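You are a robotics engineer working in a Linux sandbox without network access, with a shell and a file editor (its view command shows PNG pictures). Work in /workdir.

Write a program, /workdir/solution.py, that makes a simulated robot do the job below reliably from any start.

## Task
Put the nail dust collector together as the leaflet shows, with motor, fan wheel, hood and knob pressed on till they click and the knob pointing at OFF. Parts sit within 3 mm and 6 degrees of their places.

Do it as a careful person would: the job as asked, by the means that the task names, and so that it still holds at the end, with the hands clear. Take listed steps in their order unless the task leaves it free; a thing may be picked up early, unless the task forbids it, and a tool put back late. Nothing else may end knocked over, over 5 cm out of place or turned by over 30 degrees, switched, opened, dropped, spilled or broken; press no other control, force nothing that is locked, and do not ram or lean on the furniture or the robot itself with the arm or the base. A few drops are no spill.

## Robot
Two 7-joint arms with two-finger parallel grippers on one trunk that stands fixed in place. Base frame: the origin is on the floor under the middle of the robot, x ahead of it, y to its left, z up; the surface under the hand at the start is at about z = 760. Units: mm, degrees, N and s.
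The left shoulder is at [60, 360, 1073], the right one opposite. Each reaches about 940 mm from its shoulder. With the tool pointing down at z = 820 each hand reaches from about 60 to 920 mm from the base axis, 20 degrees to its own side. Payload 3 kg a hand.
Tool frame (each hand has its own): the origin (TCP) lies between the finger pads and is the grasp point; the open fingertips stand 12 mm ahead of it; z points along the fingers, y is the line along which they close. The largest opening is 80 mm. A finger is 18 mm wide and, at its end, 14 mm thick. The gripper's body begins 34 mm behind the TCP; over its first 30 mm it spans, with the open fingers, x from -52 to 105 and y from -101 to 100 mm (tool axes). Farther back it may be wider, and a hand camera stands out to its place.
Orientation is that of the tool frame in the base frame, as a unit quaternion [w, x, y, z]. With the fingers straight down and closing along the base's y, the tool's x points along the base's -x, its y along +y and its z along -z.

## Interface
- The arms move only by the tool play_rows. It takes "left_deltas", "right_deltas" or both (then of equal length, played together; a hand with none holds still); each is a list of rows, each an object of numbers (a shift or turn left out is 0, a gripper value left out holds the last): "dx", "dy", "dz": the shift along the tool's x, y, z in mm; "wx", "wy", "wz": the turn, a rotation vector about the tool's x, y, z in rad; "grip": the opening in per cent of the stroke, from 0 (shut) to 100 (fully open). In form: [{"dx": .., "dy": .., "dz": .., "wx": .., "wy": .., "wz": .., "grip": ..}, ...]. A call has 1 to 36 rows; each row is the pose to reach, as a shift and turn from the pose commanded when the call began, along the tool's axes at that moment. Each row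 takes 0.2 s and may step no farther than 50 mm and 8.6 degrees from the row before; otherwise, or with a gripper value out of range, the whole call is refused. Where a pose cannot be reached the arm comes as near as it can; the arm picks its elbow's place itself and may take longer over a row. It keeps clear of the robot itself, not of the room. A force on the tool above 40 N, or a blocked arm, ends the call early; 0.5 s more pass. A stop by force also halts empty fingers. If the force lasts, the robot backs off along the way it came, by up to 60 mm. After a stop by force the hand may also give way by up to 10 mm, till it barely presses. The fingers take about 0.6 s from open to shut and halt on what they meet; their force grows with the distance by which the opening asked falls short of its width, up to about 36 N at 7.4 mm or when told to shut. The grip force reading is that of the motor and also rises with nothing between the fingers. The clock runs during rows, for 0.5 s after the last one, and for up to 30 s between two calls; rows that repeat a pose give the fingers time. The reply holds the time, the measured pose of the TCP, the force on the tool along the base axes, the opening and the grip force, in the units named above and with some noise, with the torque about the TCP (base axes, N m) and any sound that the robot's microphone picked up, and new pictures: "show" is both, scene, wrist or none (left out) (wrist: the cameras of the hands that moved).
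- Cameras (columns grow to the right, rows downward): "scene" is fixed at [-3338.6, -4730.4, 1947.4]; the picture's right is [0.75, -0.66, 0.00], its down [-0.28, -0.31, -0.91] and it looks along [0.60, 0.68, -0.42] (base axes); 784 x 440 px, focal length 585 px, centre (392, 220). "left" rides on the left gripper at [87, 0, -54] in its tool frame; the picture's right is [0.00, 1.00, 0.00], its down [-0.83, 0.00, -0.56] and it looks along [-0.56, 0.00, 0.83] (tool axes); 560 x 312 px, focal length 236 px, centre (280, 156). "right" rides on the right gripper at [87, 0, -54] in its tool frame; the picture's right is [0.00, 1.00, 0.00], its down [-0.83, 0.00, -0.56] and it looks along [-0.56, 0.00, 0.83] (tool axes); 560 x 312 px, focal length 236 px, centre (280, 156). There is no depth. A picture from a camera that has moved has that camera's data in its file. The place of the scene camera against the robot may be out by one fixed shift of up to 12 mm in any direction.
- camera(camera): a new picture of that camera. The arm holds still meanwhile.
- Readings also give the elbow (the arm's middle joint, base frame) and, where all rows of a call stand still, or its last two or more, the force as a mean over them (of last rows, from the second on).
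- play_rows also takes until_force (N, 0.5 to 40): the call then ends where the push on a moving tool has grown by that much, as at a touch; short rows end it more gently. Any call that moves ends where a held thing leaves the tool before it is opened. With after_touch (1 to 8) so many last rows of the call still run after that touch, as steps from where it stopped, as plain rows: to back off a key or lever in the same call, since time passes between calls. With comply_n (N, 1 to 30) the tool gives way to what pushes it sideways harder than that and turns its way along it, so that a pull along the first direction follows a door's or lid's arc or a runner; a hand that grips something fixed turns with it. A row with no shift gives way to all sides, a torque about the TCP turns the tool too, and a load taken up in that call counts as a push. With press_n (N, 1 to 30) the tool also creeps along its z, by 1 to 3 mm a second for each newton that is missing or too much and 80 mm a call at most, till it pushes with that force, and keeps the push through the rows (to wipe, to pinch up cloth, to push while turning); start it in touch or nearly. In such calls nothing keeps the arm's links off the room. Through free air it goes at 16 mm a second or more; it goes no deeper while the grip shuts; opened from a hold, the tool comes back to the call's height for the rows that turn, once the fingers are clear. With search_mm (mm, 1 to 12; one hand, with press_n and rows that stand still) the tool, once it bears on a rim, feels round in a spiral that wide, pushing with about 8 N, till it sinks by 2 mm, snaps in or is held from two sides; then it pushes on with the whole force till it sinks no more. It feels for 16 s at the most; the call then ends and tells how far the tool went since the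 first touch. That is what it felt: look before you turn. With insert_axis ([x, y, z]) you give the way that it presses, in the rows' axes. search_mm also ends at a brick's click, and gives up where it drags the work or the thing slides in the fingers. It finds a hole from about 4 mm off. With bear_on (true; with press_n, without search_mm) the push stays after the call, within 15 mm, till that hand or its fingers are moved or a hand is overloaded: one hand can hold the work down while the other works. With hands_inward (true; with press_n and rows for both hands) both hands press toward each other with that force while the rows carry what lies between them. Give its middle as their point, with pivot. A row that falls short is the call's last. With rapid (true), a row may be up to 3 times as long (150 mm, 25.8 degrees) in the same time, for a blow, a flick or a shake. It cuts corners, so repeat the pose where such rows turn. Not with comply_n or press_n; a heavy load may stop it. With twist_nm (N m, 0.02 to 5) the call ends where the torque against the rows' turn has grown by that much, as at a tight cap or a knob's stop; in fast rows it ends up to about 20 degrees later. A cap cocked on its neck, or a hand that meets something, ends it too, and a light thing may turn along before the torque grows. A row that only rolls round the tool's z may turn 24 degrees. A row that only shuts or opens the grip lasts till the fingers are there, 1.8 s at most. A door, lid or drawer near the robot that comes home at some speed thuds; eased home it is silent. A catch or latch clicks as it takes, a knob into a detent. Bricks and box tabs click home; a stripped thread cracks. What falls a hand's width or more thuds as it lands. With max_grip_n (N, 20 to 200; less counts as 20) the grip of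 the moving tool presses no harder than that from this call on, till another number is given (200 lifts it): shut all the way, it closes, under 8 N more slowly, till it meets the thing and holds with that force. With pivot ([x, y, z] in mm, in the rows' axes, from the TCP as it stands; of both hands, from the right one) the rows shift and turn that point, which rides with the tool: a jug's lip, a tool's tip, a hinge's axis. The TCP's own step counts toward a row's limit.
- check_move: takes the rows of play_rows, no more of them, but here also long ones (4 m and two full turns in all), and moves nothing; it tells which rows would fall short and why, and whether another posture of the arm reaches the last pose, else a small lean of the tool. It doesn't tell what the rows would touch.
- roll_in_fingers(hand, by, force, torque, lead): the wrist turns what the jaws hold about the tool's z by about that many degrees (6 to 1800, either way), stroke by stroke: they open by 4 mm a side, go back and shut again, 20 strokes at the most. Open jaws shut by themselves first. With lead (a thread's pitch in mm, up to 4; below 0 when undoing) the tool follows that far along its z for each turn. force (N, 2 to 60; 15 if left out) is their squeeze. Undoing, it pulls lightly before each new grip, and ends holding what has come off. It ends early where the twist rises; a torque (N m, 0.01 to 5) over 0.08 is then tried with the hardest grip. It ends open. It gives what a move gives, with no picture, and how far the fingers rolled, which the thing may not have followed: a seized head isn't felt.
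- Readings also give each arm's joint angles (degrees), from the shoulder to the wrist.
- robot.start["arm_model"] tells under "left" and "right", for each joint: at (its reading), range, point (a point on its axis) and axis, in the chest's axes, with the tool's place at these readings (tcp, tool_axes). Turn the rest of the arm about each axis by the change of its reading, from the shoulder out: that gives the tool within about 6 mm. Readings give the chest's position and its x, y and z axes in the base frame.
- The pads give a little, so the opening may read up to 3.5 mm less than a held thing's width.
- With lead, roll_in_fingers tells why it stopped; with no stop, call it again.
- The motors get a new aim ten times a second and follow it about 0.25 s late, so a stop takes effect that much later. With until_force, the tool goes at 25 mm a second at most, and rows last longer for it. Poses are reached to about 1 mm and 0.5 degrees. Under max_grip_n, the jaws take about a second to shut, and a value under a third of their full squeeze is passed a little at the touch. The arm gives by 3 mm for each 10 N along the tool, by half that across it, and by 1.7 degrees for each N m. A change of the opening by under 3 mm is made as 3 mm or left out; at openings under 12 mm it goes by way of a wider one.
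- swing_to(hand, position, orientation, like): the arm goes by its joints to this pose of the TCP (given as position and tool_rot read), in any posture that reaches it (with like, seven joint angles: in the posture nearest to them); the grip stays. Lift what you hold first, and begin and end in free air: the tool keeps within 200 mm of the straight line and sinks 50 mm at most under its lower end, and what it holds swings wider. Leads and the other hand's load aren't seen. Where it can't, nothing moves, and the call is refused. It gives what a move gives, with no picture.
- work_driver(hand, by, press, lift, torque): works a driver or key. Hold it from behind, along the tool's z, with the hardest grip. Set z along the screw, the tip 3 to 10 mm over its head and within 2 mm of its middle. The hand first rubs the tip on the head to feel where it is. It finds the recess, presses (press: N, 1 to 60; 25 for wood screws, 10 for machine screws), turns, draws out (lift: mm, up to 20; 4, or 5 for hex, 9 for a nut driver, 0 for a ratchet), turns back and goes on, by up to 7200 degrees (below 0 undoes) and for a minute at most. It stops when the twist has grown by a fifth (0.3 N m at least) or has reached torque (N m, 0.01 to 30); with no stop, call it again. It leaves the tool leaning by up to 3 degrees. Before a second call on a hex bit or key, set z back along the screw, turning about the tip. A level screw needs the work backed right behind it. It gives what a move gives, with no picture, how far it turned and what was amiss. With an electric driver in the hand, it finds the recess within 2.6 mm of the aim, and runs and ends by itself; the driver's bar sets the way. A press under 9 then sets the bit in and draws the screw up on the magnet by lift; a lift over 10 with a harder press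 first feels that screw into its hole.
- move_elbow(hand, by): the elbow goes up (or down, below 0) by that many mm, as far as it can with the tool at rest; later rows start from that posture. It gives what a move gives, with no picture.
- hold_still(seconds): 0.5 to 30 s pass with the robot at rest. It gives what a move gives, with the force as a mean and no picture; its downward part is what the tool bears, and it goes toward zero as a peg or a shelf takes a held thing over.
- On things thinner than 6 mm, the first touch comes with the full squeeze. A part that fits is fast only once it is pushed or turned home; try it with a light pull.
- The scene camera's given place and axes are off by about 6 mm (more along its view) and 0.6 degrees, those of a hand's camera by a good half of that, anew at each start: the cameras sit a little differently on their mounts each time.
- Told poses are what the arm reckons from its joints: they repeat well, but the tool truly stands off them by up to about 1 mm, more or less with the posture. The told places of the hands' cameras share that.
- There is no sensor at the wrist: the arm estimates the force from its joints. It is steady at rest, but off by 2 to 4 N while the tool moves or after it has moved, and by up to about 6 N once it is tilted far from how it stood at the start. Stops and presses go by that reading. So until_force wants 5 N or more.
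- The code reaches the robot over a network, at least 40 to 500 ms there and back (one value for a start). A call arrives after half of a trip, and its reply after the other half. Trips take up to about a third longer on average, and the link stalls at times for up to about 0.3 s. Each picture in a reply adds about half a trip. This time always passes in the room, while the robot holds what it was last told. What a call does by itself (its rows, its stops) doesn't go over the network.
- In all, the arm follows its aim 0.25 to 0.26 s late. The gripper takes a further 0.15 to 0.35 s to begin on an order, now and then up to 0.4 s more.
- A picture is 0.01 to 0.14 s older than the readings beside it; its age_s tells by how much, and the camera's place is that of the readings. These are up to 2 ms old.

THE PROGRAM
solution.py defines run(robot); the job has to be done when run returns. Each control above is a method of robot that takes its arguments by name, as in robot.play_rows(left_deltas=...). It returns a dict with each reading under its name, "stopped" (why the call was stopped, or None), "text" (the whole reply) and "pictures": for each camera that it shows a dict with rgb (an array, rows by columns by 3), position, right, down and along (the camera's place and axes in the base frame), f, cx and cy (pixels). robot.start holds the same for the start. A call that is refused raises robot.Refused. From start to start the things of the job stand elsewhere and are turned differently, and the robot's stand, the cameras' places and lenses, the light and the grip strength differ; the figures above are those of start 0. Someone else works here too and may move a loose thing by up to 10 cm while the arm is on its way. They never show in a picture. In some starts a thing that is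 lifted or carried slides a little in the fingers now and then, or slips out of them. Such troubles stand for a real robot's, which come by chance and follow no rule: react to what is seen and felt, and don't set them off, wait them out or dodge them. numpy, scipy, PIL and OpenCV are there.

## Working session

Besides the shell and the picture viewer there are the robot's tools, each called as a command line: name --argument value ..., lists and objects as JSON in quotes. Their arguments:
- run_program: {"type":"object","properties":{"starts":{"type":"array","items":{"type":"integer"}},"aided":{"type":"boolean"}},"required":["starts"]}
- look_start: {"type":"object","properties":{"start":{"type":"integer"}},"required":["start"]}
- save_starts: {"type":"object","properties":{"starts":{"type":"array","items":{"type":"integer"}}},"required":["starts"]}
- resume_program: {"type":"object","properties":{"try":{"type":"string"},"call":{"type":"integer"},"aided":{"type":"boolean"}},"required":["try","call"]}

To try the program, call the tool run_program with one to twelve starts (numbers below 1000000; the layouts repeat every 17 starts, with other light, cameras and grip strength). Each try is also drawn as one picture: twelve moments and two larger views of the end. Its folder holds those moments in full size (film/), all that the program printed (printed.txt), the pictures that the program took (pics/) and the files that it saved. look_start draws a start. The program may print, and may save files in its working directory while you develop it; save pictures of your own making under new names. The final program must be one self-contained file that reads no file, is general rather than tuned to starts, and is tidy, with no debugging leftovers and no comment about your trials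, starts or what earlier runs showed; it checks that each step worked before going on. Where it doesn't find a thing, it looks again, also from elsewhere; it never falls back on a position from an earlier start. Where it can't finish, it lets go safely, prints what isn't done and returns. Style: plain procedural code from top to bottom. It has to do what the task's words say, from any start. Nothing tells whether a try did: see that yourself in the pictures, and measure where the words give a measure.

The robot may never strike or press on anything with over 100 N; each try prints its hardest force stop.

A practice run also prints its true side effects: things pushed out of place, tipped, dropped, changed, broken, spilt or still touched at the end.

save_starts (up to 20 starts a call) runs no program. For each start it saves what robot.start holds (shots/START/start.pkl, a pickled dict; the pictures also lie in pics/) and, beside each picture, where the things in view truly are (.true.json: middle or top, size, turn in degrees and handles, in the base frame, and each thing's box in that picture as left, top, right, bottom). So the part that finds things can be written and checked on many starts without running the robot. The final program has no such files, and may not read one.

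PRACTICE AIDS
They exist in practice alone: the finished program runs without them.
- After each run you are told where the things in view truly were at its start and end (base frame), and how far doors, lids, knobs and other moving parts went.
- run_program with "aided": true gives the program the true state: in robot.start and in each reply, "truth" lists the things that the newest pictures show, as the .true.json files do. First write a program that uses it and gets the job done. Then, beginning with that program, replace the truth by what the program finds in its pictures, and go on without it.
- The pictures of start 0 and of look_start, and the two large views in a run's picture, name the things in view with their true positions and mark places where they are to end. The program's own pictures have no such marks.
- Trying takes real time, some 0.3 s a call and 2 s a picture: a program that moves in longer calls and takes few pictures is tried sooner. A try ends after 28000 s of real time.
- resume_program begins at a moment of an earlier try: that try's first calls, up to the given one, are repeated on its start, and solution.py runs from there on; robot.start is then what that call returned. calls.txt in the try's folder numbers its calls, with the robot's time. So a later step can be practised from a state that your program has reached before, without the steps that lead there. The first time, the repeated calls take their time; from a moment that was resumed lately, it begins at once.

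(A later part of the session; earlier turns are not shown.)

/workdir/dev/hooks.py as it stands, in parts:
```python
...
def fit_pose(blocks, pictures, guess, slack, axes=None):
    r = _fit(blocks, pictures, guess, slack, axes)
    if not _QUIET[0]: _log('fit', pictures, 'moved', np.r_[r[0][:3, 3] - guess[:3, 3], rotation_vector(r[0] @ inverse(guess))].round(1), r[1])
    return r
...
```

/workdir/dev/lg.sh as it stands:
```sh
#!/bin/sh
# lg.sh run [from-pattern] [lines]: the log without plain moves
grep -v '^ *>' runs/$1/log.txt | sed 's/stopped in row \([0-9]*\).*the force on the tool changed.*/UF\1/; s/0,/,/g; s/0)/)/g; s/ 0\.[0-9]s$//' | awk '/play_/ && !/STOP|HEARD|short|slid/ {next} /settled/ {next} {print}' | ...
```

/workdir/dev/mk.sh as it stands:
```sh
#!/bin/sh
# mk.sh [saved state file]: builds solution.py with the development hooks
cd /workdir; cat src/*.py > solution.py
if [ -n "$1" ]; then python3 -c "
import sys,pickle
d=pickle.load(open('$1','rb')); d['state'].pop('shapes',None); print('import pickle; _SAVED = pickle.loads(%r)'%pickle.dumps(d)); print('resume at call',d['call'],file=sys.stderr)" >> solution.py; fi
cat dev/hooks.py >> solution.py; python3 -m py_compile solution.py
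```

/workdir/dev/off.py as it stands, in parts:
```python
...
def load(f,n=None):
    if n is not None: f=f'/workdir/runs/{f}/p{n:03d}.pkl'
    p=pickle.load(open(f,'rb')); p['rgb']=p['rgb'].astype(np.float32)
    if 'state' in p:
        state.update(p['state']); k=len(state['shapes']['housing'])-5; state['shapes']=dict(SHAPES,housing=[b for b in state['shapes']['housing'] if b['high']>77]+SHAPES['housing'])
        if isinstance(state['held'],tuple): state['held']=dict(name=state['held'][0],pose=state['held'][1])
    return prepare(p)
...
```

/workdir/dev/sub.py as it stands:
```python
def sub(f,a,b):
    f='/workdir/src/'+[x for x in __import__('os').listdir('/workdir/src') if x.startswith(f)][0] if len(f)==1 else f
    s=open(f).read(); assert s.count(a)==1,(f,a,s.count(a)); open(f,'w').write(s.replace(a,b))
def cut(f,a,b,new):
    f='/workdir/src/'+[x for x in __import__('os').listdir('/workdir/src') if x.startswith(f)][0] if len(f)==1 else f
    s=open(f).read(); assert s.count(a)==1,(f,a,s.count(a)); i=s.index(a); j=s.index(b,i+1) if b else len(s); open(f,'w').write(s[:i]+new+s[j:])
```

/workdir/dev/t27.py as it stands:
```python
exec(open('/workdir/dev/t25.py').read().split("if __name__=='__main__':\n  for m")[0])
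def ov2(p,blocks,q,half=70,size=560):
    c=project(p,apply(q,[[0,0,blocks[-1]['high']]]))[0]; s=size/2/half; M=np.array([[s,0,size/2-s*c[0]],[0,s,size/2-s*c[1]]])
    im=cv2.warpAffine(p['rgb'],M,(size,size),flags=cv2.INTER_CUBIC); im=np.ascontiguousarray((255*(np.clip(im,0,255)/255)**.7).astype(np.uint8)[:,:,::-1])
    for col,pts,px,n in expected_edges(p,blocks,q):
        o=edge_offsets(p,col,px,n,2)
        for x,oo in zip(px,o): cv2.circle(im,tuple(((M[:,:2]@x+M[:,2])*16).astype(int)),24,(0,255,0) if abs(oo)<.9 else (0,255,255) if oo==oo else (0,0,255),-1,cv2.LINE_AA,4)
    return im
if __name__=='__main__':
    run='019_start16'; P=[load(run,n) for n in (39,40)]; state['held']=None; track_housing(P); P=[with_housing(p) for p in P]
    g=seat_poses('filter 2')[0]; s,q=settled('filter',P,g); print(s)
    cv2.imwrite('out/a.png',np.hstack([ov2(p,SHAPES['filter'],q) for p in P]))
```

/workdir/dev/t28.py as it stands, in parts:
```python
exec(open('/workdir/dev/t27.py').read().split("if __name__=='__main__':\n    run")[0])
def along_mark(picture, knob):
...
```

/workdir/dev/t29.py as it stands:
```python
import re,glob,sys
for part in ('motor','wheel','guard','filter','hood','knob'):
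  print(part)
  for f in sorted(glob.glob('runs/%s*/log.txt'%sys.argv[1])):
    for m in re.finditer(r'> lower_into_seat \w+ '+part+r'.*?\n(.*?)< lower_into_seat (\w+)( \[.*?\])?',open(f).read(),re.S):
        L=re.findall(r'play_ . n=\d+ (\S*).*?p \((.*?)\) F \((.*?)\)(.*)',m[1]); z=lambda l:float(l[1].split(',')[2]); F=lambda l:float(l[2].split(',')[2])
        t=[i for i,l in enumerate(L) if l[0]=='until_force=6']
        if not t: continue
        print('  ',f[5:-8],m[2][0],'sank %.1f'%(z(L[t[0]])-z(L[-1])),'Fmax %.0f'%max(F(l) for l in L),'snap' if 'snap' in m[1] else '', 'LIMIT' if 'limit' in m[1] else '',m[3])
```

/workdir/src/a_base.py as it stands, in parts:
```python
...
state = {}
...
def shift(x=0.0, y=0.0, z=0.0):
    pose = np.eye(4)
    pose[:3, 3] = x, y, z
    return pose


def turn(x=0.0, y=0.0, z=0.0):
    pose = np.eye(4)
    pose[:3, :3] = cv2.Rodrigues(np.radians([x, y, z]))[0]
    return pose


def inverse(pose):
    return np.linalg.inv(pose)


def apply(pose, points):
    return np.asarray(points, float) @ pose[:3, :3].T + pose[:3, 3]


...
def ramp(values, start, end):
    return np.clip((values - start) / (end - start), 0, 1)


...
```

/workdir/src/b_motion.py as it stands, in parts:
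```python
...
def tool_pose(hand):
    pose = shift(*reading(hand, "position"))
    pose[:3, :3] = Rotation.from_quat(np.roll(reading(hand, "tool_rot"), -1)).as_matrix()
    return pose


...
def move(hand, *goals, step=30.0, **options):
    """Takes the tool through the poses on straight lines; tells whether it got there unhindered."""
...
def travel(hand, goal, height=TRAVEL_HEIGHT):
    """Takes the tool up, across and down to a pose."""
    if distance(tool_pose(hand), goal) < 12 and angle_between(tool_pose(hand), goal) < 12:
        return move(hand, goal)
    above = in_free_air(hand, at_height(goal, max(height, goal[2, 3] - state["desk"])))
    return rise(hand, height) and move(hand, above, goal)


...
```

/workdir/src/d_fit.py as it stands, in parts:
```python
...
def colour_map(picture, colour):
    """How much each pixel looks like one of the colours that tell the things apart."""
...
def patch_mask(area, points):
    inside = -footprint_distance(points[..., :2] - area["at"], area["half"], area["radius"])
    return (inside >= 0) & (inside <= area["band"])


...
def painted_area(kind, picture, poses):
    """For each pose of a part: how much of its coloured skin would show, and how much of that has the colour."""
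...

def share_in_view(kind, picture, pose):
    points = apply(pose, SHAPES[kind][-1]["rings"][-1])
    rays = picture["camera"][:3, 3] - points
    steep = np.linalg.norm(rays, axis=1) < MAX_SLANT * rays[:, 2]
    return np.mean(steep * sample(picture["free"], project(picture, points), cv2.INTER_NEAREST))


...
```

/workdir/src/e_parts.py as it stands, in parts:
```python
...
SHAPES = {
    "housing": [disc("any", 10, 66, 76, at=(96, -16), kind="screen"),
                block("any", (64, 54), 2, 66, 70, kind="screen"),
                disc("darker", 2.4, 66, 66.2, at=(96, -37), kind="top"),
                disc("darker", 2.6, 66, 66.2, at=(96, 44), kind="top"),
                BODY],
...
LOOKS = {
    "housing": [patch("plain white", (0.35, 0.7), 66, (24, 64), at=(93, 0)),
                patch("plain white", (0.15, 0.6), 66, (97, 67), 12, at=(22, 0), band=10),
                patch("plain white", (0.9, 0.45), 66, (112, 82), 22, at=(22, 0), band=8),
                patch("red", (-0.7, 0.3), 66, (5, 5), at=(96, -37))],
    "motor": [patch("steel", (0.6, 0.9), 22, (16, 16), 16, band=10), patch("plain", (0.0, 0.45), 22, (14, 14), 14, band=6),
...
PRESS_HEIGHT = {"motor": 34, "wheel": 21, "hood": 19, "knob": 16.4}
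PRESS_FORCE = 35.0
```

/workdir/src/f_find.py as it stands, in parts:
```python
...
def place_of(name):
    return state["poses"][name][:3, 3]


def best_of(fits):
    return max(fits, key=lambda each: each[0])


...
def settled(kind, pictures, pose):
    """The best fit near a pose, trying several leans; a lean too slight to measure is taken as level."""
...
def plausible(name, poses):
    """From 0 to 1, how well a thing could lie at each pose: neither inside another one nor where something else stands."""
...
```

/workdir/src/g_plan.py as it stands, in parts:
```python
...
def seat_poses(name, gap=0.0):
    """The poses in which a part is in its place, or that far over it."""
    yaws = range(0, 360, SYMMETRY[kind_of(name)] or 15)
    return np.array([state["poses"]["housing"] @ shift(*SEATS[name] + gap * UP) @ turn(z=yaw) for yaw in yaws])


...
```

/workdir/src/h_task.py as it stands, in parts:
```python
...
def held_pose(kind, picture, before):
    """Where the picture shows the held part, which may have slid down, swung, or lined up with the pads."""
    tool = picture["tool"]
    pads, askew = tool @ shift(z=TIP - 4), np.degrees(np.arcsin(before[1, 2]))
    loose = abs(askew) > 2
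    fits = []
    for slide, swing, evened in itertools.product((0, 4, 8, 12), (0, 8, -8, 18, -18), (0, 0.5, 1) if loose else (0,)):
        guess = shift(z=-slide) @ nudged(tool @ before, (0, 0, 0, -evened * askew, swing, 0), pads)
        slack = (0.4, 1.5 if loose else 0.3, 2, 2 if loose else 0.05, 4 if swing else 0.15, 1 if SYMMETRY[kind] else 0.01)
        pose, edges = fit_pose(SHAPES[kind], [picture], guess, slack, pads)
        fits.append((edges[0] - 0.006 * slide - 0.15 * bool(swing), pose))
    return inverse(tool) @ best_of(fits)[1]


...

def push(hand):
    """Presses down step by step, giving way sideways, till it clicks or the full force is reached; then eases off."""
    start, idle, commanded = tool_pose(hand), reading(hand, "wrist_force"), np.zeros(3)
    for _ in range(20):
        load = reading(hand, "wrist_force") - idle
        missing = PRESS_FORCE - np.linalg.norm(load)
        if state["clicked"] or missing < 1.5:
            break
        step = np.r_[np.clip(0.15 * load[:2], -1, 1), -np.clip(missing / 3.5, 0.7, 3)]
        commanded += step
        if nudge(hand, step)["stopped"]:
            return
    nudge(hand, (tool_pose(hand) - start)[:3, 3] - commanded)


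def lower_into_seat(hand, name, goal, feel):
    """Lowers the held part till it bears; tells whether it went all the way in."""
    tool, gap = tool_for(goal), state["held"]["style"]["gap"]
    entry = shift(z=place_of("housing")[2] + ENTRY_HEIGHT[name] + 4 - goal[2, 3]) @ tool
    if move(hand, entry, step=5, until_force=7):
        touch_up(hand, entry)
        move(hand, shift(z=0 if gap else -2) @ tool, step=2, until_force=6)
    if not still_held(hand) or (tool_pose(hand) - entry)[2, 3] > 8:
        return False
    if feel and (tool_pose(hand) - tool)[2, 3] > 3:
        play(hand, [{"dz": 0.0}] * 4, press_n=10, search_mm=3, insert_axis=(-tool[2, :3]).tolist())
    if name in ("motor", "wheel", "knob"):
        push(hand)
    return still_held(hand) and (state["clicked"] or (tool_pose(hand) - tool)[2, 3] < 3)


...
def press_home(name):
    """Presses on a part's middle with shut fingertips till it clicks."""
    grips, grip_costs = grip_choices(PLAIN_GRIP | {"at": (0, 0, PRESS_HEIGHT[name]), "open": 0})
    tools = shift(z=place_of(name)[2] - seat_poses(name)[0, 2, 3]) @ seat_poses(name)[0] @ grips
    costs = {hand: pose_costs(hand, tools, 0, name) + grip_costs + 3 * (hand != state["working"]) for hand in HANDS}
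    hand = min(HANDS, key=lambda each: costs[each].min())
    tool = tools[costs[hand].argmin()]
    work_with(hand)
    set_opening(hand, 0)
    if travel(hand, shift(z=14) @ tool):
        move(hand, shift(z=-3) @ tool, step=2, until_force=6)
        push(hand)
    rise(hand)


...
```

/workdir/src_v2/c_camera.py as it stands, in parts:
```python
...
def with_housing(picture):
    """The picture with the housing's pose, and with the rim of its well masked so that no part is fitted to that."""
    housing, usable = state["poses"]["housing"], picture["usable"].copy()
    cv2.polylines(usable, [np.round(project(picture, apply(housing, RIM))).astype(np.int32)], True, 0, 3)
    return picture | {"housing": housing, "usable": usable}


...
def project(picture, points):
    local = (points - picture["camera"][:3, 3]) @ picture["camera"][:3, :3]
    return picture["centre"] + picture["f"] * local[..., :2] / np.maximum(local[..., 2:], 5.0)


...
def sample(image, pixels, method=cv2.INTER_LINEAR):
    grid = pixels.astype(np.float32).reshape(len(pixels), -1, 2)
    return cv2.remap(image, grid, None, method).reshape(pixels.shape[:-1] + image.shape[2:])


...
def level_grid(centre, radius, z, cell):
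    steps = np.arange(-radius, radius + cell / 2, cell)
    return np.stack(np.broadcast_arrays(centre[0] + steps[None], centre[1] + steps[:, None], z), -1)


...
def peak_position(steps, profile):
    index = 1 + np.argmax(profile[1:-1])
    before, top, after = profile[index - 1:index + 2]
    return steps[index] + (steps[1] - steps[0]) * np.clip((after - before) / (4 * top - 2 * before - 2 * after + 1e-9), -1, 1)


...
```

```bash
cd /workdir; cat > /tmp/e1.py <<'EOF'
exec(open('/workdir/dev/sub.py').read())
sub('d','def share_in_view(','''def squared_to_mark(picture, knob):
    """The knob's pose, turned a little so that its y runs exactly between the long edges of the mark."""
    across, along = np.arange(-4.5, 4.6, 0.15), np.arange(-10.5, -2, 0.5)
    points = np.stack(np.broadcast_arrays(across, along[:, None], 16.4), -1)
    for _ in range(3):
        light = sample(picture["smooth"].mean(2), project(picture, apply(knob, points)), cv2.INTER_CUBIC)
        middles = [(peak_position(across[3:-3], rise) + peak_position(across[3:-3], -rise)) / 2
                   for rise in light[:, 6:] - light[:, :-6]]
        knob = knob @ turn(z=-np.degrees(np.arctan(np.polyfit(along, middles, 1)[0])))
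    return knob


def share_in_view(''')
sub('d','for rise in light','for slope in light'); sub('d','peak_position(across[3:-3], rise) + peak_position(across[3:-3], -rise)','peak_position(across[3:-3], slope) + peak_position(across[3:-3], -slope)')
sub('h','''    return inverse(tool) @ best_of(fits)[1]
''','''    pose = best_of(fits)[1]
    return inverse(tool) @ (squared_to_mark(picture, pose) if kind == "knob" else pose)
''')
sub('h','''def push(hand):
    """Presses down step by step, giving way sideways, till it clicks or the full force is reached; then eases off."""
''','''def push(hand, home):
    """Presses down step by step, giving way sideways, till it clicks or won't go; then eases off.

    The full force is kept for the last millimetres before the tool's home pose, so that nothing shoots in.
    """
''')
sub('h','missing = PRESS_FORCE - np.linalg.norm(load)','missing = (PRESS_FORCE if (tool_pose(hand) - home)[2, 3] < 4.5 else GUIDE_FORCE) - np.linalg.norm(load)')
sub('h','''    if name in ("motor", "wheel", "knob"):
        push(hand)''','''    if name in ("motor", "wheel", "knob"):
        push(hand, tool)''')
sub('h','''    tools = shift(z=place_of(name)[2] - seat_poses(name)[0, 2, 3]) @ seat_poses(name)[0] @ grips
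''','''    seat = seat_poses(name)[0]
    tools = seat @ grips
''')
sub('h','''    if travel(hand, shift(z=14) @ tool):
        move(hand, shift(z=-3) @ tool, step=2, until_force=6)
        push(hand)''','''    if travel(hand, shift(z=14 + place_of(name)[2] - seat[2, 3]) @ tool):
        move(hand, shift(z=-3) @ tool, step=2, until_force=6)
        push(hand, tool)''')
sub('e','PRESS_FORCE = 35.0\n','PRESS_FORCE = 35.0\nGUIDE_FORCE = 15.0\n')
EOF
python3 /tmp/e1.py; for s in 5 8 9 12 13 14 15 16; do sed -n '/> press_home/,/< press_home/p' runs/020_start$s/log.txt | grep -E "snap|until_force" | cut -c1-110; grep "< line_up" runs/020_start$s/log.txt | tail -1 | cut -c50-110; done
```

```text
  #192 t=395.1 play_ r n=10 until_force=6 p (760.90, -60.10, 850.90) F (1.40, 0.70, 2.00) w 0.00 STOP stopped 
    #197 t=402.4 play_ r n=4 p (761.10, -60.10, 849.80) F (-5.10, -1.80, 24.00) w 0.00 HEARD snap : snap
02.2] [762.3, -58.6, 752.3, -0.0, -0.0, -102.2] ERR [1.7, 1.4
  #215 t=453.8 play_ r n=10 until_force=6 p (664.90, 181.40, 850.20) F (1.00, 0.50, 1.20) w 0.00 STOP stopped 
    #220 t=460.9 play_ r n=4 p (664.80, 181.20, 849.00) F (-3.20, -3.40, 20.40) w 0.00 HEARD snap : snap
] [666.3, 183.1, 750.3, -0.0, 0.0, -86.0] ERR [-0.2, -0.4, 0.
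  #223 t=478.7 play_ r n=10 until_force=6 p (659.20, 47.20, 857.50) F (1.40, 1.40, 2.30) w 0.00 STOP stopped i
    #227 t=484.3 play_ r n=4 p (659.60, 47.00, 856.20) F (-2.00, -1.00, 19.30) w 0.00 HEARD snap : snap
0] [659.5, 45.9, 759.7, 0.0, -0.0, -96.0] ERR [0.2, -0.5, -0.
  #190 t=435.3 play_ r n=10 until_force=6 p (727.90, -111.20, 861.10) F (0.40, 1.30, 2.80) w 0.00 STOP stopped
    #195 t=443.0 play_ r n=4 p (727.60, -111.10, 859.90) F (-3.60, 0.30, 24.70) w 0.00 HEARD snap : snap
] [727.3, -110.9, 762.6, 0.0, 0.0, -5.9] ERR [-0.3, -0.1, 0.6
  #231 t=510.8 play_ r n=10 until_force=6 p (780.80, 6.10, 861.80) F (0.00, -1.50, 1.10) w 0.00 STOP stopped i
    #236 t=518.3 play_ r n=4 p (780.60, 6.20, 860.50) F (-5.50, -4.00, 20.80) w 0.00 HEARD snap : snap
] [783.0, 7.9, 761.8, 0.0, 0.0, -94.2] ERR [-0.5, 0.4, -0.2, 
  #207 t=423.5 play_ l n=10 until_force=6 p (657.90, 356.70, 855.40) F (-0.30, -0.60, 1.60) w 0.00 STOP stoppe
    #211 t=429.2 play_ l n=4 p (657.60, 356.70, 854.20) F (-4.90, 1.10, 22.80) w 0.00 HEARD snap : snap
.5] [657.3, 356.0, 757.1, -0.0, -0.0, -73.5] ERR [0.4, 0.4, 0
  #182 t=427.0 play_ l n=10 until_force=6 p (653.60, 248.10, 860.80) F (1.70, -0.80, -0.10) w 0.00 STOP stoppe
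    #186 t=433.4 play_ l n=4 p (653.40, 248.10, 859.60) F (-4.90, 0.10, 21.00) w 0.00 HEARD snap : snap
0] [654.0, 248.6, 762.6, -0.0, 0.0, -88.0] ERR [-0.2, 0.1, 0.
  #191 t=416.5 play_ r n=10 until_force=6 p (748.00, 44.80, 862.80) F (0.40, 1.90, -0.50) w 0.00 STOP stopped 
    #196 t=423.9 play_ r n=4 p (747.80, 44.40, 861.30) F (-4.10, -1.60, 21.20) w 0.00 HEARD snap : snap
[749.3, 46.9, 762.7, 0.0, 0.0, 14.0] ERR [-0.8, 0.1, -0.3, 0.
```

```bash
cd /workdir; sed -i 's/home)\[2, 3\] < 4.5/home)[2, 3] < 5/' src/h_task.py; sh dev/mk.sh; rm -rf src_v3; cp -r src src_v3; df -h /workdir | tail -1; du -sh runs
```

```text
/dev/vda        252G  5.8G   76G   8% /
4.2G	runs
```

run_program --starts '[120,121,122,123,125,126,129,130]' --aided true

```text
start 120: the program ran to its end; ended at 471 s after 234 calls; force stops 0; side effects: none; picture: runs/021_start120/film.png
truly, at the start (base frame, mm): dust collector housing middle [603.0, 246.0, 793.0], turned -64.0 degrees; fan guard middle [554.0, 616.0, 774.0], turned -71.0 degrees; filter cassette middle [696.0, -115.0, 772.0], turned 27.0 degrees; filter cassette middle [771.0, -109.0, 772.0], turned 16.0 degrees; fan motor middle [567.0, 394.0, 778.0], turned -127.0 degrees; fan wheel middle [646.0, 444.0, 772.0], turned -76.0 degrees; grille hood middle [742.0, 37.0, 779.0], turned 17.0 degrees; speed knob middle [577.0, 519.0, 770.0], turned -167.0 degrees; teal parts board middle [589.0, 510.0, 762.0], turned -76.0 degrees; blue parts board middle [705.0, -36.0, 758.0], turned -74.0 degrees; cotton pad middle [927.0, -74.0, 759.0], its own corners [[887.0, -60.0, 758.0], [909.0, -105.0, 758.0], [966.0, -87.0, 758.0], [945.0, -42.0, 758.0]], 100% lying open; cotton pad middle [910.0,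 -6.0, 759.0], its own corners [[873.0, 13.0, 758.0], [886.0, -34.0, 758.0], [947.0, -27.0, 758.0], [933.0, 22.0, 758.0]], 100% lying open
truly, at the end (base frame, mm): dust collector housing middle [602.0, 247.0, 793.0], turned -65.0 degrees; fan guard middle [592.0, 266.0, 817.0], turned -65.0 degrees; filter cassette middle [578.0, 298.0, 823.0], turned 115.0 degrees; filter cassette middle [608.0, 235.0, 823.0], turned -65.0 degrees; grille hood middle [593.0, 266.0, 839.0], turned -65.0 degrees; speed knob middle [620.0, 173.0, 830.0], turned -66.0 degrees; teal parts board middle [589.0, 510.0, 762.0], turned -76.0 degrees
truly, parts that move: acetone pump slides from 0 (shut) to 8 (open) mm: -0 at the start, -0 to -0 on the way, -0 at the end
Fitted the motor.
Fitted the wheel.
Fitted the guard.
Fitted the filter 1.
Fitted the filter 2.
Fitted the hood.
Fitted the knob.
calls [234, 57] cpu 74

start 121: the program ran to its end; ended at 463 s after 213 calls; force stops 0; side effects: none; picture: runs/021_start121/film.png
truly, at the start (base frame, mm): dust collector housing middle [622.0, -164.0, 800.0], turned 161.0 degrees; fan guard middle [727.0, 197.0, 783.0], turned -11.0 degrees; filter cassette middle [477.0, -398.0, 779.0], turned -148.0 degrees; filter cassette middle [627.0, -491.0, 779.0], turned 1.0 degrees; fan motor middle [609.0, -14.0, 782.0], turned 12.0 degrees; fan wheel middle [720.0, 32.0, 779.0], turned -23.0 degrees; grille hood middle [640.0, -339.0, 786.0], turned -24.0 degrees; speed knob middle [617.0, 171.0, 776.0], turned 7.0 degrees; blue parts board middle [553.0, -395.0, 765.0], turned -103.0 degrees; teal parts board middle [672.0, 131.0, 769.0], turned -100.0 degrees; cotton pad middle [728.0, -476.0,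 766.0], its own corners [[704.0, -442.0, 765.0], [694.0, -490.0, 765.0], [752.0, -511.0, 765.0], [762.0, -461.0, 765.0]], 100% lying open; cotton pad middle [713.0, -544.0, 766.0], its own corners [[683.0, -513.0, 765.0], [682.0, -564.0, 765.0], [742.0, -574.0, 765.0], [743.0, -523.0, 765.0]], 100% lying open; gel brush middle [734.0, -259.0, 768.0], turned -105.0 degrees; practice nail middle [839.0, -32.0, 773.0], turned -106.0 degrees; instrument tray middle [684.0, -688.0, 777.0], turned -103.0 degrees; gel brush middle [767.0, -266.0, 767.0], turned -102.0 degrees
truly, at the end (base frame, mm): dust collector housing middle [622.0, -164.0, 800.0], turned 161.0 degrees; fan guard middle [642.0, -171.0, 824.0], turned -20.0 degrees; filter cassette middle [610.0, -160.0, 830.0], turned 161.0 degrees; filter cassette middle [676.0, -183.0, 830.0], turned -19.0 degrees; fan wheel middle [643.0, -171.0, 803.0], turned -26.0 degrees; grille hood middle [643.0, -171.0, 846.0], turned 161.0 degrees; speed knob middle [557.0, -124.0, 837.0], turned 161.0 degrees; blue parts board middle [553.0, -395.0, 765.0], turned -103.0 degrees
truly, parts that move: acetone pump slides from 0 (shut) to 8 (open) mm: -0 at the start, -0 to -0 on the way, -0 at the end; pink curing lamp thirty second button slides from 0 (shut) to 3 (open) mm: -0 at the start, -0 to -0 on the way, -0 at the end; pink curing lamp sixty second button slides from 0 (shut) to 3 (open) mm: -0 at the start, -0 to -0 on the way, -0 at the end
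Fitted the motor.
Fitted the wheel.
Fitted the guard.
Fitted the filter 1.
Fitted the filter 2.
Fitted the hood.
Fitted the knob.
calls [213, 49] cpu 66

start 122: the program ran to its end; ended at 642 s after 279 calls; force stops 0; side effects: none; picture: runs/021_start122/film.png
truly, at the start (base frame, mm): dust collector housing middle [665.0, 269.0, 792.0], turned -169.0 degrees; fan guard middle [580.0, 587.0, 772.0], turned 85.0 degrees; filter cassette middle [714.0, -141.0, 771.0], turned -16.0 degrees; filter cassette middle [822.0, -109.0, 771.0], turned 13.0 degrees; fan motor middle [597.0, 374.0, 777.0], turned 29.0 degrees; fan wheel middle [684.0, 427.0, 770.0], turned -75.0 degrees; grille hood middle [811.0, 102.0, 775.0], turned -63.0 degrees; speed knob middle [570.0, 457.0, 768.0], turned 15.0 degrees; teal parts board middle [625.0, 492.0, 760.0], turned -75.0 degrees; practice nail middle [844.0, 426.0, 765.0], turned -77.0 degrees; blue parts board middle [760.0, -34.0, 757.0], turned -77.0 degrees; practice nail middle [823.0, 508.0, 765.0], turned -71.0 degrees; practice nail middle [801.0, 590.0, 765.0], turned -72.0 degrees; gel brush middle [858.0, 176.0, 758.0], turned -76.0 degrees
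truly, at the end (base frame, mm): dust collector housing middle [663.0, 267.0, 792.0], turned -168.0 degrees; fan guard middle [684.0, 272.0, 815.0], turned 12.0 degrees; filter cassette middle [719.0, 279.0, 822.0], turned 12.0 degrees; filter cassette middle [651.0, 264.0, 822.0], turned 12.0 degrees; grille hood middle [684.0, 272.0, 837.0], turned -167.0 degrees; speed knob middle [587.0, 267.0, 828.0], turned -166.0 degrees; teal parts board middle [625.0, 492.0, 760.0], turned -75.0 degrees
truly, parts that move: pink curing lamp ten second button slides from 0 (shut) to 3 (open) mm: -0 at the start, -0 to -0 on the way, -0 at the end; pink curing lamp thirty second button slides from 0 (shut) to 3 (open) mm: -0 at the start, -0 to -0 on the way, -0 at the end; pink curing lamp sixty second button slides from 0 (shut) to 3 (open) mm: -0 at the start, -0 to -0 on the way, -0 at the end; acetone pump slides from 0 (shut) to 8 (open) mm: -0 at the start, -0 to -0 on the way, -0 at the end
Fitted the motor.
Fitted the wheel.
Fitted the guard.
Fitted the filter 1.
Fitted the filter 2.
Fitted the hood.
Fitted the knob.
calls [279, 66] cpu 102

start 123: the program ran to its end; ended at 528 s after 243 calls; force stops 0; side effects: none; picture: runs/021_start123/film.png
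truly, at the start (base frame, mm): dust collector housing middle [668.0, -307.0, 791.0], turned -121.0 degrees; fan guard middle [836.0, -40.0, 774.0], turned -121.0 degrees; filter cassette middle [407.0, -573.0, 770.0], turned -113.0 degrees; filter cassette middle [531.0, -670.0, 770.0], turned 74.0 degrees; fan motor middle [697.0, -109.0, 776.0], turned 163.0 degrees; fan wheel middle [796.0, -165.0, 770.0], turned -18.0 degrees; grille hood middle [514.0, -482.0, 777.0], turned -7.0 degrees; speed knob middle [740.0, -24.0, 767.0], turned 170.0 degrees; blue parts board middle [510.0, -559.0, 756.0], turned -125.0 degrees; teal parts board middle [780.0, -78.0, 760.0], turned -121.0 degrees; cotton pad middle [645.0, -672.0, 757.0], its own corners [[633.0, -631.0, 756.0], [609.0, -675.0, 756.0], [657.0, -712.0, 756.0], [681.0, -668.0, 756.0]], 100% lying open; cotton pad middle [610.0, -731.0, 757.0], its own corners [[591.0, -693.0, 756.0], [574.0, -741.0, 756.0], [629.0, -769.0, 756.0], [645.0, -721.0, 756.0]], 100% lying open; gel brush middle [716.0, -466.0, 758.0], turned -123.0 degrees; instrument tray middle [538.0, -860.0, 768.0], turned -121.0 degrees
truly, at the end (base frame, mm): dust collector housing middle [668.0, -306.0, 791.0], turned -121.0 degrees; fan guard middle [679.0, -288.0, 815.0], turned 59.0 degrees; fan motor middle [679.0, -287.0, 778.0], turned 162.0 degrees; fan wheel middle [679.0, -287.0, 794.0], turned -18.0 degrees; grille hood middle [679.0, -287.0, 837.0], turned -121.0 degrees; speed knob middle [616.0, -362.0, 828.0], turned -118.0 degrees; blue parts board middle [510.0, -559.0, 756.0], turned -125.0 degrees
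truly, parts that move: acetone pump slides from 0 (shut) to 8 (open) mm: -0 at the start, -0 to -0 on the way, -0 at the end; pink curing lamp ten second button slides from 0 (shut) to 3 (open) mm: -0 at the start, -0 to -0 on the way, -0 at the end
Fitted the motor.
Fitted the wheel.
Fitted the guard.
Fitted the filter 1.
Fitted the filter 2.
Fitted the hood.
Fitted the knob.
calls [243, 56] cpu 80

start 125: the program ran to its end; ended at 449 s after 226 calls; force stops 0; side effects: none; picture: runs/021_start125/film.png
truly, at the start (base frame, mm): dust collector housing middle [668.0, 15.0, 801.0], turned -93.0 degrees; fan guard middle [714.0, 369.0, 783.0], turned 92.0 degrees; filter cassette middle [534.0, -345.0, 780.0], turned -96.0 degrees; filter cassette middle [634.0, -351.0, 780.0], turned -9.0 degrees; fan motor middle [626.0, 192.0, 786.0], turned 13.0 degrees; fan wheel middle [708.0, 201.0, 779.0], turned -95.0 degrees; grille hood middle [689.0, -215.0, 786.0], turned -86.0 degrees; speed knob middle [626.0, 249.0, 777.0], turned 90.0 degrees; blue parts board middle [606.0, -257.0, 766.0], turned -99.0 degrees; teal parts board middle [675.0, 282.0, 769.0], turned -95.0 degrees; cotton pad middle [779.0, -379.0, 766.0], its own corners [[746.0, -352.0, 765.0], [751.0, -402.0, 765.0], [812.0, -405.0, 765.0], [807.0, -355.0, 765.0]], 100% lying open; practice nail middle [847.0, 144.0, 774.0], turned -99.0 degrees; cotton pad middle [787.0, -310.0, 766.0], its own corners [[759.0, -278.0, 765.0], [755.0, -328.0, 765.0], [814.0, -342.0, 766.0], [819.0, -291.0, 766.0]], 100% lying open; acetone pump middle [905.0, -381.0, 858.0], slid to -0.0 (shut 0.0, open 8.0); practice nail middle [857.0, 229.0, 774.0], turned -93.0 degrees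; gel brush middle [768.0, -93.0, 767.0], turned -99.0 degrees
truly, at the end (base frame, mm): dust collector housing middle [668.0, 16.0, 801.0], turned -93.0 degrees; fan guard middle [669.0, 37.0, 824.0], turned 87.0 degrees; filter cassette middle [671.0, 72.0, 831.0], turned -93.0 degrees; filter cassette middle [667.0, 3.0, 831.0], turned -93.0 degrees; grille hood middle [669.0, 37.0, 846.0], turned -93.0 degrees; speed knob middle [648.0, -58.0, 837.0], turned -93.0 degrees
truly, parts that move: acetone pump slides from 0 (shut) to 8 (open) mm: -0 at the start, -0 to -0 on the way, -0 at the end; pink curing lamp ten second button slides from 0 (shut) to 3 (open) mm: -0 at the start, -0 to -0 on the way, -0 at the end; pink curing lamp thirty second button slides from 0 (shut) to 3 (open) mm: -0 at the start, -0 to -0 on the way, -0 at the end
Fitted the motor.
Fitted the wheel.
Fitted the guard.
Fitted the filter 1.
Fitted the filter 2.
Fitted the hood.
Fitted the knob.
calls [226, 54] cpu 70

start 126: the program ran to its end; ended at 507 s after 228 calls; force stops 0; side effects: none; picture: runs/021_start126/film.png
truly, at the start (base frame, mm): dust collector housing middle [664.0, 124.0, 805.0], turned 170.0 degrees; fan guard middle [776.0, 423.0, 782.0], turned 89.0 degrees; filter cassette middle [587.0, -213.0, 784.0], turned -155.0 degrees; filter cassette middle [733.0, -213.0, 784.0], turned -141.0 degrees; fan motor middle [624.0, 251.0, 790.0], turned 169.0 degrees; fan wheel middle [722.0, 296.0, 783.0], turned -91.0 degrees; grille hood middle [658.0, -61.0, 790.0], turned 150.0 degrees; speed knob middle [645.0, 366.0, 781.0], turned -84.0 degrees; blue parts board middle [657.0, -134.0, 770.0], turned -91.0 degrees;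 teal parts board middle [683.0, 374.0, 773.0], turned -91.0 degrees; cotton pad middle [843.0, -216.0, 770.0], its own corners [[812.0, -187.0, 770.0], [812.0, -237.0, 770.0], [873.0, -245.0, 770.0], [873.0, -195.0, 770.0]], 100% lying open; practice nail middle [867.0, 326.0, 778.0], turned -88.0 degrees; gel brush middle [805.0, -2.0, 771.0], turned -94.0 degrees; practice nail middle [864.0, 242.0, 778.0], turned -94.0 degrees; practice nail middle [870.0, 411.0, 778.0], turned -89.0 degrees; cotton pad middle [841.0, -285.0, 770.0], its own corners [[806.0, -262.0, 770.0], [815.0, -311.0, 770.0], [875.0, -309.0, 770.0], [867.0, -259.0, 770.0]], 100% lying open
truly, at the end (base frame, mm): dust collector housing middle [665.0, 124.0, 805.0], turned 170.0 degrees; fan guard middle [686.0, 121.0, 828.0], turned -10.0 degrees; filter cassette middle [720.0, 116.0, 835.0], turned 170.0 degrees; filter cassette middle [652.0, 126.0, 835.0], turned 170.0 degrees; grille hood middle [686.0, 121.0, 850.0], turned 170.0 degrees; speed knob middle [594.0, 153.0, 841.0], turned 169.0 degrees
truly, parts that move: pink curing lamp ten second button slides from 0 (shut) to 3 (open) mm: -0 at the start, -0 to -0 on the way, -0 at the end; pink curing lamp thirty second button slides from 0 (shut) to 3 (open) mm: -0 at the start, -0 to -0 on the way, -0 at the end; pink curing lamp sixty second button slides from 0 (shut) to 3 (open) mm: -0 at the start, -0 to -0 on the way, -0 at the end
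Fitted the motor.
Fitted the wheel.
Fitted the guard.
Fitted the filter 1.
Fitted the filter 2.
Fitted the hood.
Fitted the knob.
calls [228, 55] cpu 82

start 129: the program ran to its end; ended at 536 s after 256 calls; force stops 0; side effects: none; picture: runs/021_start129/film.png
truly, at the start (base frame, mm): dust collector housing middle [431.0, 448.0, 792.0], turned -42.0 degrees; fan guard middle [307.0, 801.0, 769.0], turned 122.0 degrees; filter cassette middle [684.0, 184.0, 771.0], turned 40.0 degrees; filter cassette middle [750.0, 239.0, 771.0], turned 40.0 degrees; fan motor middle [310.0, 573.0, 777.0], turned -47.0 degrees; fan wheel middle [371.0, 654.0, 770.0], turned -47.0 degrees; grille hood middle [594.0, 301.0, 777.0], turned -160.0 degrees; gel brush middle [644.0, 516.0, 758.0], turned -49.0 degrees; teal parts board middle [289.0, 683.0, 760.0], turned -47.0 degrees
truly, at the end (base frame, mm): dust collector housing middle [431.0, 448.0, 792.0], turned -42.0 degrees; fan guard middle [416.0, 462.0, 815.0], turned 138.0 degrees; filter cassette middle [441.0, 439.0, 822.0], turned 138.0 degrees; grille hood middle [415.0, 462.0, 837.0], turned -42.0 degrees; speed knob middle [476.0, 386.0, 828.0], turned -41.0 degrees; teal parts board middle [289.0, 683.0, 760.0], turned -47.0 degrees; gel brush middle [644.0, 516.0, 758.0], turned -49.0 degrees
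truly, parts that move: pink curing lamp ten second button slides from 0 (shut) to 3 (open) mm: -0 at the start, -0 to -0 on the way, -0 at the end; pink curing lamp thirty second button slides from 0 (shut) to 3 (open) mm: -0 at the start, -0 to -0 on the way, -0 at the end; pink curing lamp sixty second button slides from 0 (shut) to 3 (open) mm: -0 at the start, -0 to -0 on the way, -0 at the end; drill bit turns from 0 (shut) to 360 (open) degrees: 0 at the start, 0 to 0 on the way, 0 at the end
Fitted the motor.
Fitted the wheel.
Fitted the guard.
Fitted the filter 2.
Fitted the filter 1.
Fitted the hood.
Fitted the knob.
calls [256, 60] cpu 74

start 130: the program ran to its end; ended at 488 s after 238 calls; force stops 0; side effects: none; picture: runs/021_start130/film.png
truly, at the start (base frame, mm): dust collector housing middle [618.0, 27.0, 806.0], turned -92.0 degrees; fan guard middle [634.0, 362.0, 788.0], turned -107.0 degrees; filter cassette middle [573.0, -342.0, 785.0], turned -6.0 degrees; filter cassette middle [659.0, -351.0, 785.0], turned -6.0 degrees; fan motor middle [619.0, 190.0, 791.0], turned -81.0 degrees; fan wheel middle [715.0, 223.0, 785.0], turned -81.0 degrees; grille hood middle [685.0, -203.0, 792.0], turned 30.0 degrees; speed knob middle [628.0, 239.0, 783.0], turned -80.0 degrees; blue parts board middle [625.0, -259.0, 771.0], turned -96.0 degrees; cotton pad middle [827.0, -362.0, 772.0], its own corners [[792.0, -338.0, 771.0], [801.0, -387.0, 771.0], [861.0, -386.0, 771.0], [853.0, -336.0, 771.0]], 100% lying open; teal parts board middle [664.0, 293.0, 775.0], turned -81.0 degrees; cotton pad middle [830.0, -293.0, 772.0], its own corners [[800.0, -263.0, 771.0], [799.0, -313.0, 771.0], [859.0, -322.0, 771.0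], [860.0, -272.0, 771.0]], 100% lying open; instrument tray middle [826.0, -509.0, 783.0], turned -92.0 degrees; practice nail middle [855.0, 165.0, 779.0], turned -95.0 degrees; acetone pump middle [953.0, -355.0, 863.0], slid to -0.0 (shut 0.0, open 8.0); practice nail middle [859.0, 250.0, 779.0], turned -89.0 degrees
truly, at the end (base frame, mm): dust collector housing middle [618.0, 28.0, 806.0], turned -92.0 degrees; fan guard middle [619.0, 50.0, 830.0], turned -92.0 degrees; filter cassette middle [620.0, 84.0, 836.0], turned -92.0 degrees; filter cassette middle [618.0, 15.0, 836.0], turned -92.0 degrees; grille hood middle [619.0, 49.0, 852.0], turned -92.0 degrees; speed knob middle [600.0, -46.0, 843.0], turned -92.0 degrees
truly, parts that move: acetone pump slides from 0 (shut) to 8 (open) mm: -0 at the start, -0 to -0 on the way, -0 at the end
Fitted the motor.
Fitted the wheel.
Fitted the guard.
Fitted the filter 1.
Fitted the filter 2.
Fitted the hood.
Fitted the knob.
calls [238, 56] cpu 85
```

```bash
cd /workdir; cat > dev/sm.sh <<'EOF'
#!/bin/sh
for d in runs/$1_*; do echo "${d#runs/}:" $(grep -E "=====|< pick_up|< set_down|< press_home|< lower_into|< measure_housing|< line_up None|< look_closely|left the tool|DROP|passed its limit|look_around" $d/log.txt | awk '{if($1=="=====")printf "| %s:",$2; else if(/DROP/) printf " DROP"; else if(/left the tool/) printf " SLIP"; else if(/limit/) printf " LIMIT"; else if($2=="look_closely") printf " %s",substr($3,4,3); else if($3=="True") printf " %s",substr($2,1,1); else if($2=="press_home") printf " P"; else printf " %s!",substr($2,1,5)}'); done
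EOF
sh dev/sm.sh 021; python3 dev/t29.py 021 | awk '$2!="T" || $4>3 {print}'; sh dev/lg.sh 021_start123 "===== knob" 40; grep -h "track_housing\|fit (" runs/021*/log.txt | grep -B1 "< track" | grep fit | awk '{print $NF}' | tr -d '[]' | sort -n | head -20 | tr '\n' ' '
```

```text
021_start120: | motor: .56 p l| wheel: .89 pick_! .89 .87 p l| guard: .71 p l .28| filter: .81 p l .84| filter: .85 p l .80| hood: .83 p l P| knob: .89 p l
021_start121: | motor: .76 p l| wheel: .88 p l| guard: .76 p l .13| filter: .86 p l .73| filter: .82 p l .77| hood: .83 p l P| knob: .97 p l
021_start122: look_! look_!| motor: .45 p l| wheel: .91 p l| guard: .68 p l .19| filter: .85 p set_d! .80 p l .69| filter: .78 p set_d! .89 p l .87| hood: .81 p lower! l P| knob: .91 p l
021_start123: | motor: .62 p l| wheel: .87 p l| guard: .80 p l .25| filter: .73 p l .71| filter: .79 p l .83| hood: .84 p SLIP line_! .83 p l P| knob: .98 p l
021_start125: | motor: .72 p l| wheel: .86 p l| guard: .68 p l .28| filter: .93 p l .84| filter: .93 p l .92| hood: .90 p l P| knob: .97 p l
021_start126: look_! look_!| motor: .72 p l| wheel: .89 p l| guard: .80 p l .20| filter: .88 p l .87| filter: .79 p l .77| hood: .90 p l P| knob: .99 p l
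021_start129: look_! look_!| motor: .69 p l| wheel: .91 p l| guard: .72 p SLIP line_! .83 p l .26| filter: .83 p l .71| filter: .81 p l .87| hood: .90 p l P| knob: .99 p lower! l
021_start130: | motor: .51 p l| wheel: .91 p l| guard: .81 p l .29| filter: .91 p l .72| filter: .90 p l .87| hood: .86 p SLIP line_! .86 p l P| knob: .95 p l
motor
   021_start129 T sank 4.4 Fmax 14 snap   [0.2, -0.1, 7.9, -0.0, -0.1, -89.7]
wheel
   021_start123 T sank 4.2 Fmax 25 snap   [-1.2, 0.0, 29.8, 0.2, 0.3, 120.1]
guard
filter
hood
   021_start122 F sank 0.0 Fmax -0    [-0.1, 0.0, 70.3, -0.0, 0.1, -0.1]
knob
   021_start122 T sank 8.3 Fmax 21 snap   [95.5, -16.3, 66.4, -0.1, 0.3, -0.0]
   021_start129 F sank 0.2 Fmax 15    [97.0, -16.2, 73.8, 0.3, 0.0, -0.2]
   021_start129 T sank 8.0 Fmax 23 snap   [97.1, -16.2, 65.9, 0.3, 0.1, 0.5]
===== knob after call 217
< plan_move {cost:0.05, hand:right, grip:[0., 0., 14.5, -0., 0., -160.0], spot:None}
    #220 pic53 right [731.8, -39.1, 893.3, -0.2, 0.3, 95.4] q [14., 48., 16., 74., -13., 60., -63.0]
    #222 pic54 right [731.1, -39.6, 894., 0.2, -0., -4.4] q [26., 46., -1., 76., 1., 58., 29.0]
  < look_closely ((0.98, [740.3, -24.7, 759.1, 0., -0., 170.0]), (0.98, [740.3, -24.7, 759., 0., -0., 169.9]))
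< measure None [740.3, -24.7, 759.1, 0., -0., 170.0] ERR [0.3, -0.7, 0.3, 0.0]
  < plan_move {cost:0.05, hand:right, grip:[0., 0., 14.5, -0., 0., -160.0], spot:None}
    #225 pic55 right [740.3, -25.1, 798.5, -0.3, -0.4, 9.9] q [26., 58., 1., 68., -2., 53., 17.0]
    fit (pic55) moved [0.1, 0.3, 0., 0., -0., -0.3] [0.97]
  < pick_up True
      #232 pic56 right [616.1, -363., 862.4, -0.4, 0.3, 80.3] q [-9., 20., 9., 126., -6., 34., -76.0]
      held moved [-0., -0., 0.4, -0., -0., 2.1]
    < look_at_held pic56 ERR [0.1, -0.1, -0.1, -1.7]
      fit (pic56) moved [1., -0.3, -0.2, 0., -0., -1.0] [0.51]
    < track_housing True
  < line_up [615.9, -362.4, 819.4, -0., -0., -120.6] [678.6, -288., 753.4, -0., -0., -120.6] ERR [-0.4, -0.5, 0.4, 0.4]
    #235 t=514.0 play_ r n=10 until_force=6 p (616.1, -362.0, 835.7) F (-1.0, -1.5, 0.6) w 26.60 STOP UF10
      #238 t=518.6 play_ r n=4 p (616.2, -361.8, 834.6) F (-6.3, -1.8, 17.5) w 26.90 HEARD snap : snap
    < push None
  < lower_into_seat True [95.4, -16., 65.5, 0.3, -0.2, 0.2]
  < let_go None
< move_part None
0.29 0.39 0.4 0.41 0.51 0.53 0.56 0.58 0.59 0.6 0.62 0.63 0.65 0.66 0.66 0.67 0.67 0.68 0.69 0.7 
```

```bash
cd /workdir; grep -h "> look_around" runs/02*/log.txt; cat > dev/t30.py <<'EOF'
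exec(open('/workdir/dev/t27.py').read().split("if __name__=='__main__':\n    run")[0])
ims=[]
for d in sorted(glob.glob('runs/02[01]*')):
    run=d[5:]; t=open(d+'/log.txt').read(); t=t[t.index('===== motor'):]; ns=[int(n) for n in re.findall(r'#\d+ pic(\d+)',t)[:2]]
    P=[load(run,n) for n in ns]; state['map']=pickle.load(open(d+'/map.pk','rb')); P=[with_housing(p) for p in P]
    s,q=settled('motor',P,state['poses']['motor']); e=fit_pose(SHAPES['motor'],P,q,(.5,.5,.5,.001,.001,1))[1]
    sh=[]
    for p in P:
      for area in LOOKS['motor']:
        points = level_grid(area["at"], max(area["half"]), area["z"], 1.5); pixels = project(p, apply(q, points[patch_mask(area, points)])); seen = sample(p["free"], pixels, cv2.INTER_NEAREST) > 0
        sh.append(ramp(sample(colour_map(p, area["colour"]), pixels)[seen].sum() / max(seen.sum(), 1),*area['share']))
    print(run,'%.2f'%s,e,np.array(sh),'paint',np.array([(lambda a:(a[1][0]+80)/(a[0][0]+80))(painted_area('motor',p,q[None])) for p in P]),plausible('motor',q[None]),err('motor',q,P[0]['truth'])[:3])
    if run[-3:] in('122','130'): ims+=[ov2(p,SHAPES['motor'],q,40,400) for p in P]
cv2.imwrite('out/a.png',np.hstack(ims))
EOF
python3 dev/t30.py
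```

```text
> look_around motor
> look_around motor
> look_around wheel
020_start12 0.60 [0.6 0.6] [1. 1. 1. 1. 1. 1. 1. 1. 1. 1.] paint [0.49 0.49] [1.] [ 0.38 -0.11 -0.13]
020_start13 0.66 [0.72 0.6 ] [1. 1. 1. 1. 1. 1. 1. 1. 1. 1.] paint [0.5 0.5] [1.] [-0.22  0.63 -0.15]
020_start14 0.59 [0.74 0.67] [0.76 1.   1.   1.   0.92 1.   1.   1.   1.   1.  ] paint [0.5 0.5] [1.] [-0.46 -0.34 -0.62]
020_start15 0.74 [0.81 0.68] [1. 1. 1. 1. 1. 1. 1. 1. 1. 1.] paint [0.59 0.49] [1.] [-0.41 -0.64  0.28]
020_start16 0.70 [0.73 0.69] [1. 1. 1. 1. 1. 1. 1. 1. 1. 1.] paint [0.5 0.5] [1.] [ 0.2   0.49 -1.36]
020_start5 0.71 [0.77 0.69] [1. 1. 1. 1. 1. 1. 1. 1. 1. 1.] paint [0.49 0.49] [1.] [-0.04  0.15 -1.02]
020_start8 0.62 [0.65 0.6 ] [1. 1. 1. 1. 1. 1. 1. 1. 1. 1.] paint [0.49 0.5 ] [1.] [ 0.14 -1.37 -0.91]
020_start9 0.60 [0.62 0.57] [1. 1. 1. 1. 1. 1. 1. 1. 1. 1.] paint [0.5  0.49] [1.] [ 0.06 -0.27 -0.07]
021_start120 0.48 [0.66 0.67] [1.   1.   1.   1.   1.   0.47 1.   1.   1.   1.  ] paint [0.48 0.49] [1.] [ 0.09 -1.94  0.06]
021_start121 0.76 [0.76 0.78] [1. 1. 1. 1. 1. 1. 1. 1. 1. 1.] paint [0.55 0.45] [1.] [-0.79  0.32  0.44]
021_start122 0.30 [0.68 0.66] [1.   1.   1.   1.   0.7  0.34 1.   1.   1.   0.54] paint [0.5 0.5] [1.] [ 0.52 -0.15 -0.28]
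021_start123 0.60 [0.55 0.64] [1. 1. 1. 1. 1. 1. 1. 1. 1. 1.] paint [0.5 0.5] [1.] [-0.97 -0.1  -0.45]
021_start125 0.72 [0.76 0.7 ] [1. 1. 1. 1. 1. 1. 1. 1. 1. 1.] paint [0.51 0.51] [1.] [-0.55  0.01 -0.29]
021_start126 0.71 [0.75 0.68] [1. 1. 1. 1. 1. 1. 1. 1. 1. 1.] paint [0.57 0.5 ] [1.] [ 0.31 -0.18 -0.45]
021_start129 0.69 [0.75 0.66] [1. 1. 1. 1. 1. 1. 1. 1. 1. 1.] paint [0.51 0.51] [1.] [ 0.15 -0.12 -0.77]
021_start130 0.50 [0.76 0.67] [1.   1.   1.   1.   0.71 1.   1.   1.   1.   0.7 ] paint [0.49 0.49] [1.] [-0.15  0.76 -0.12]
```

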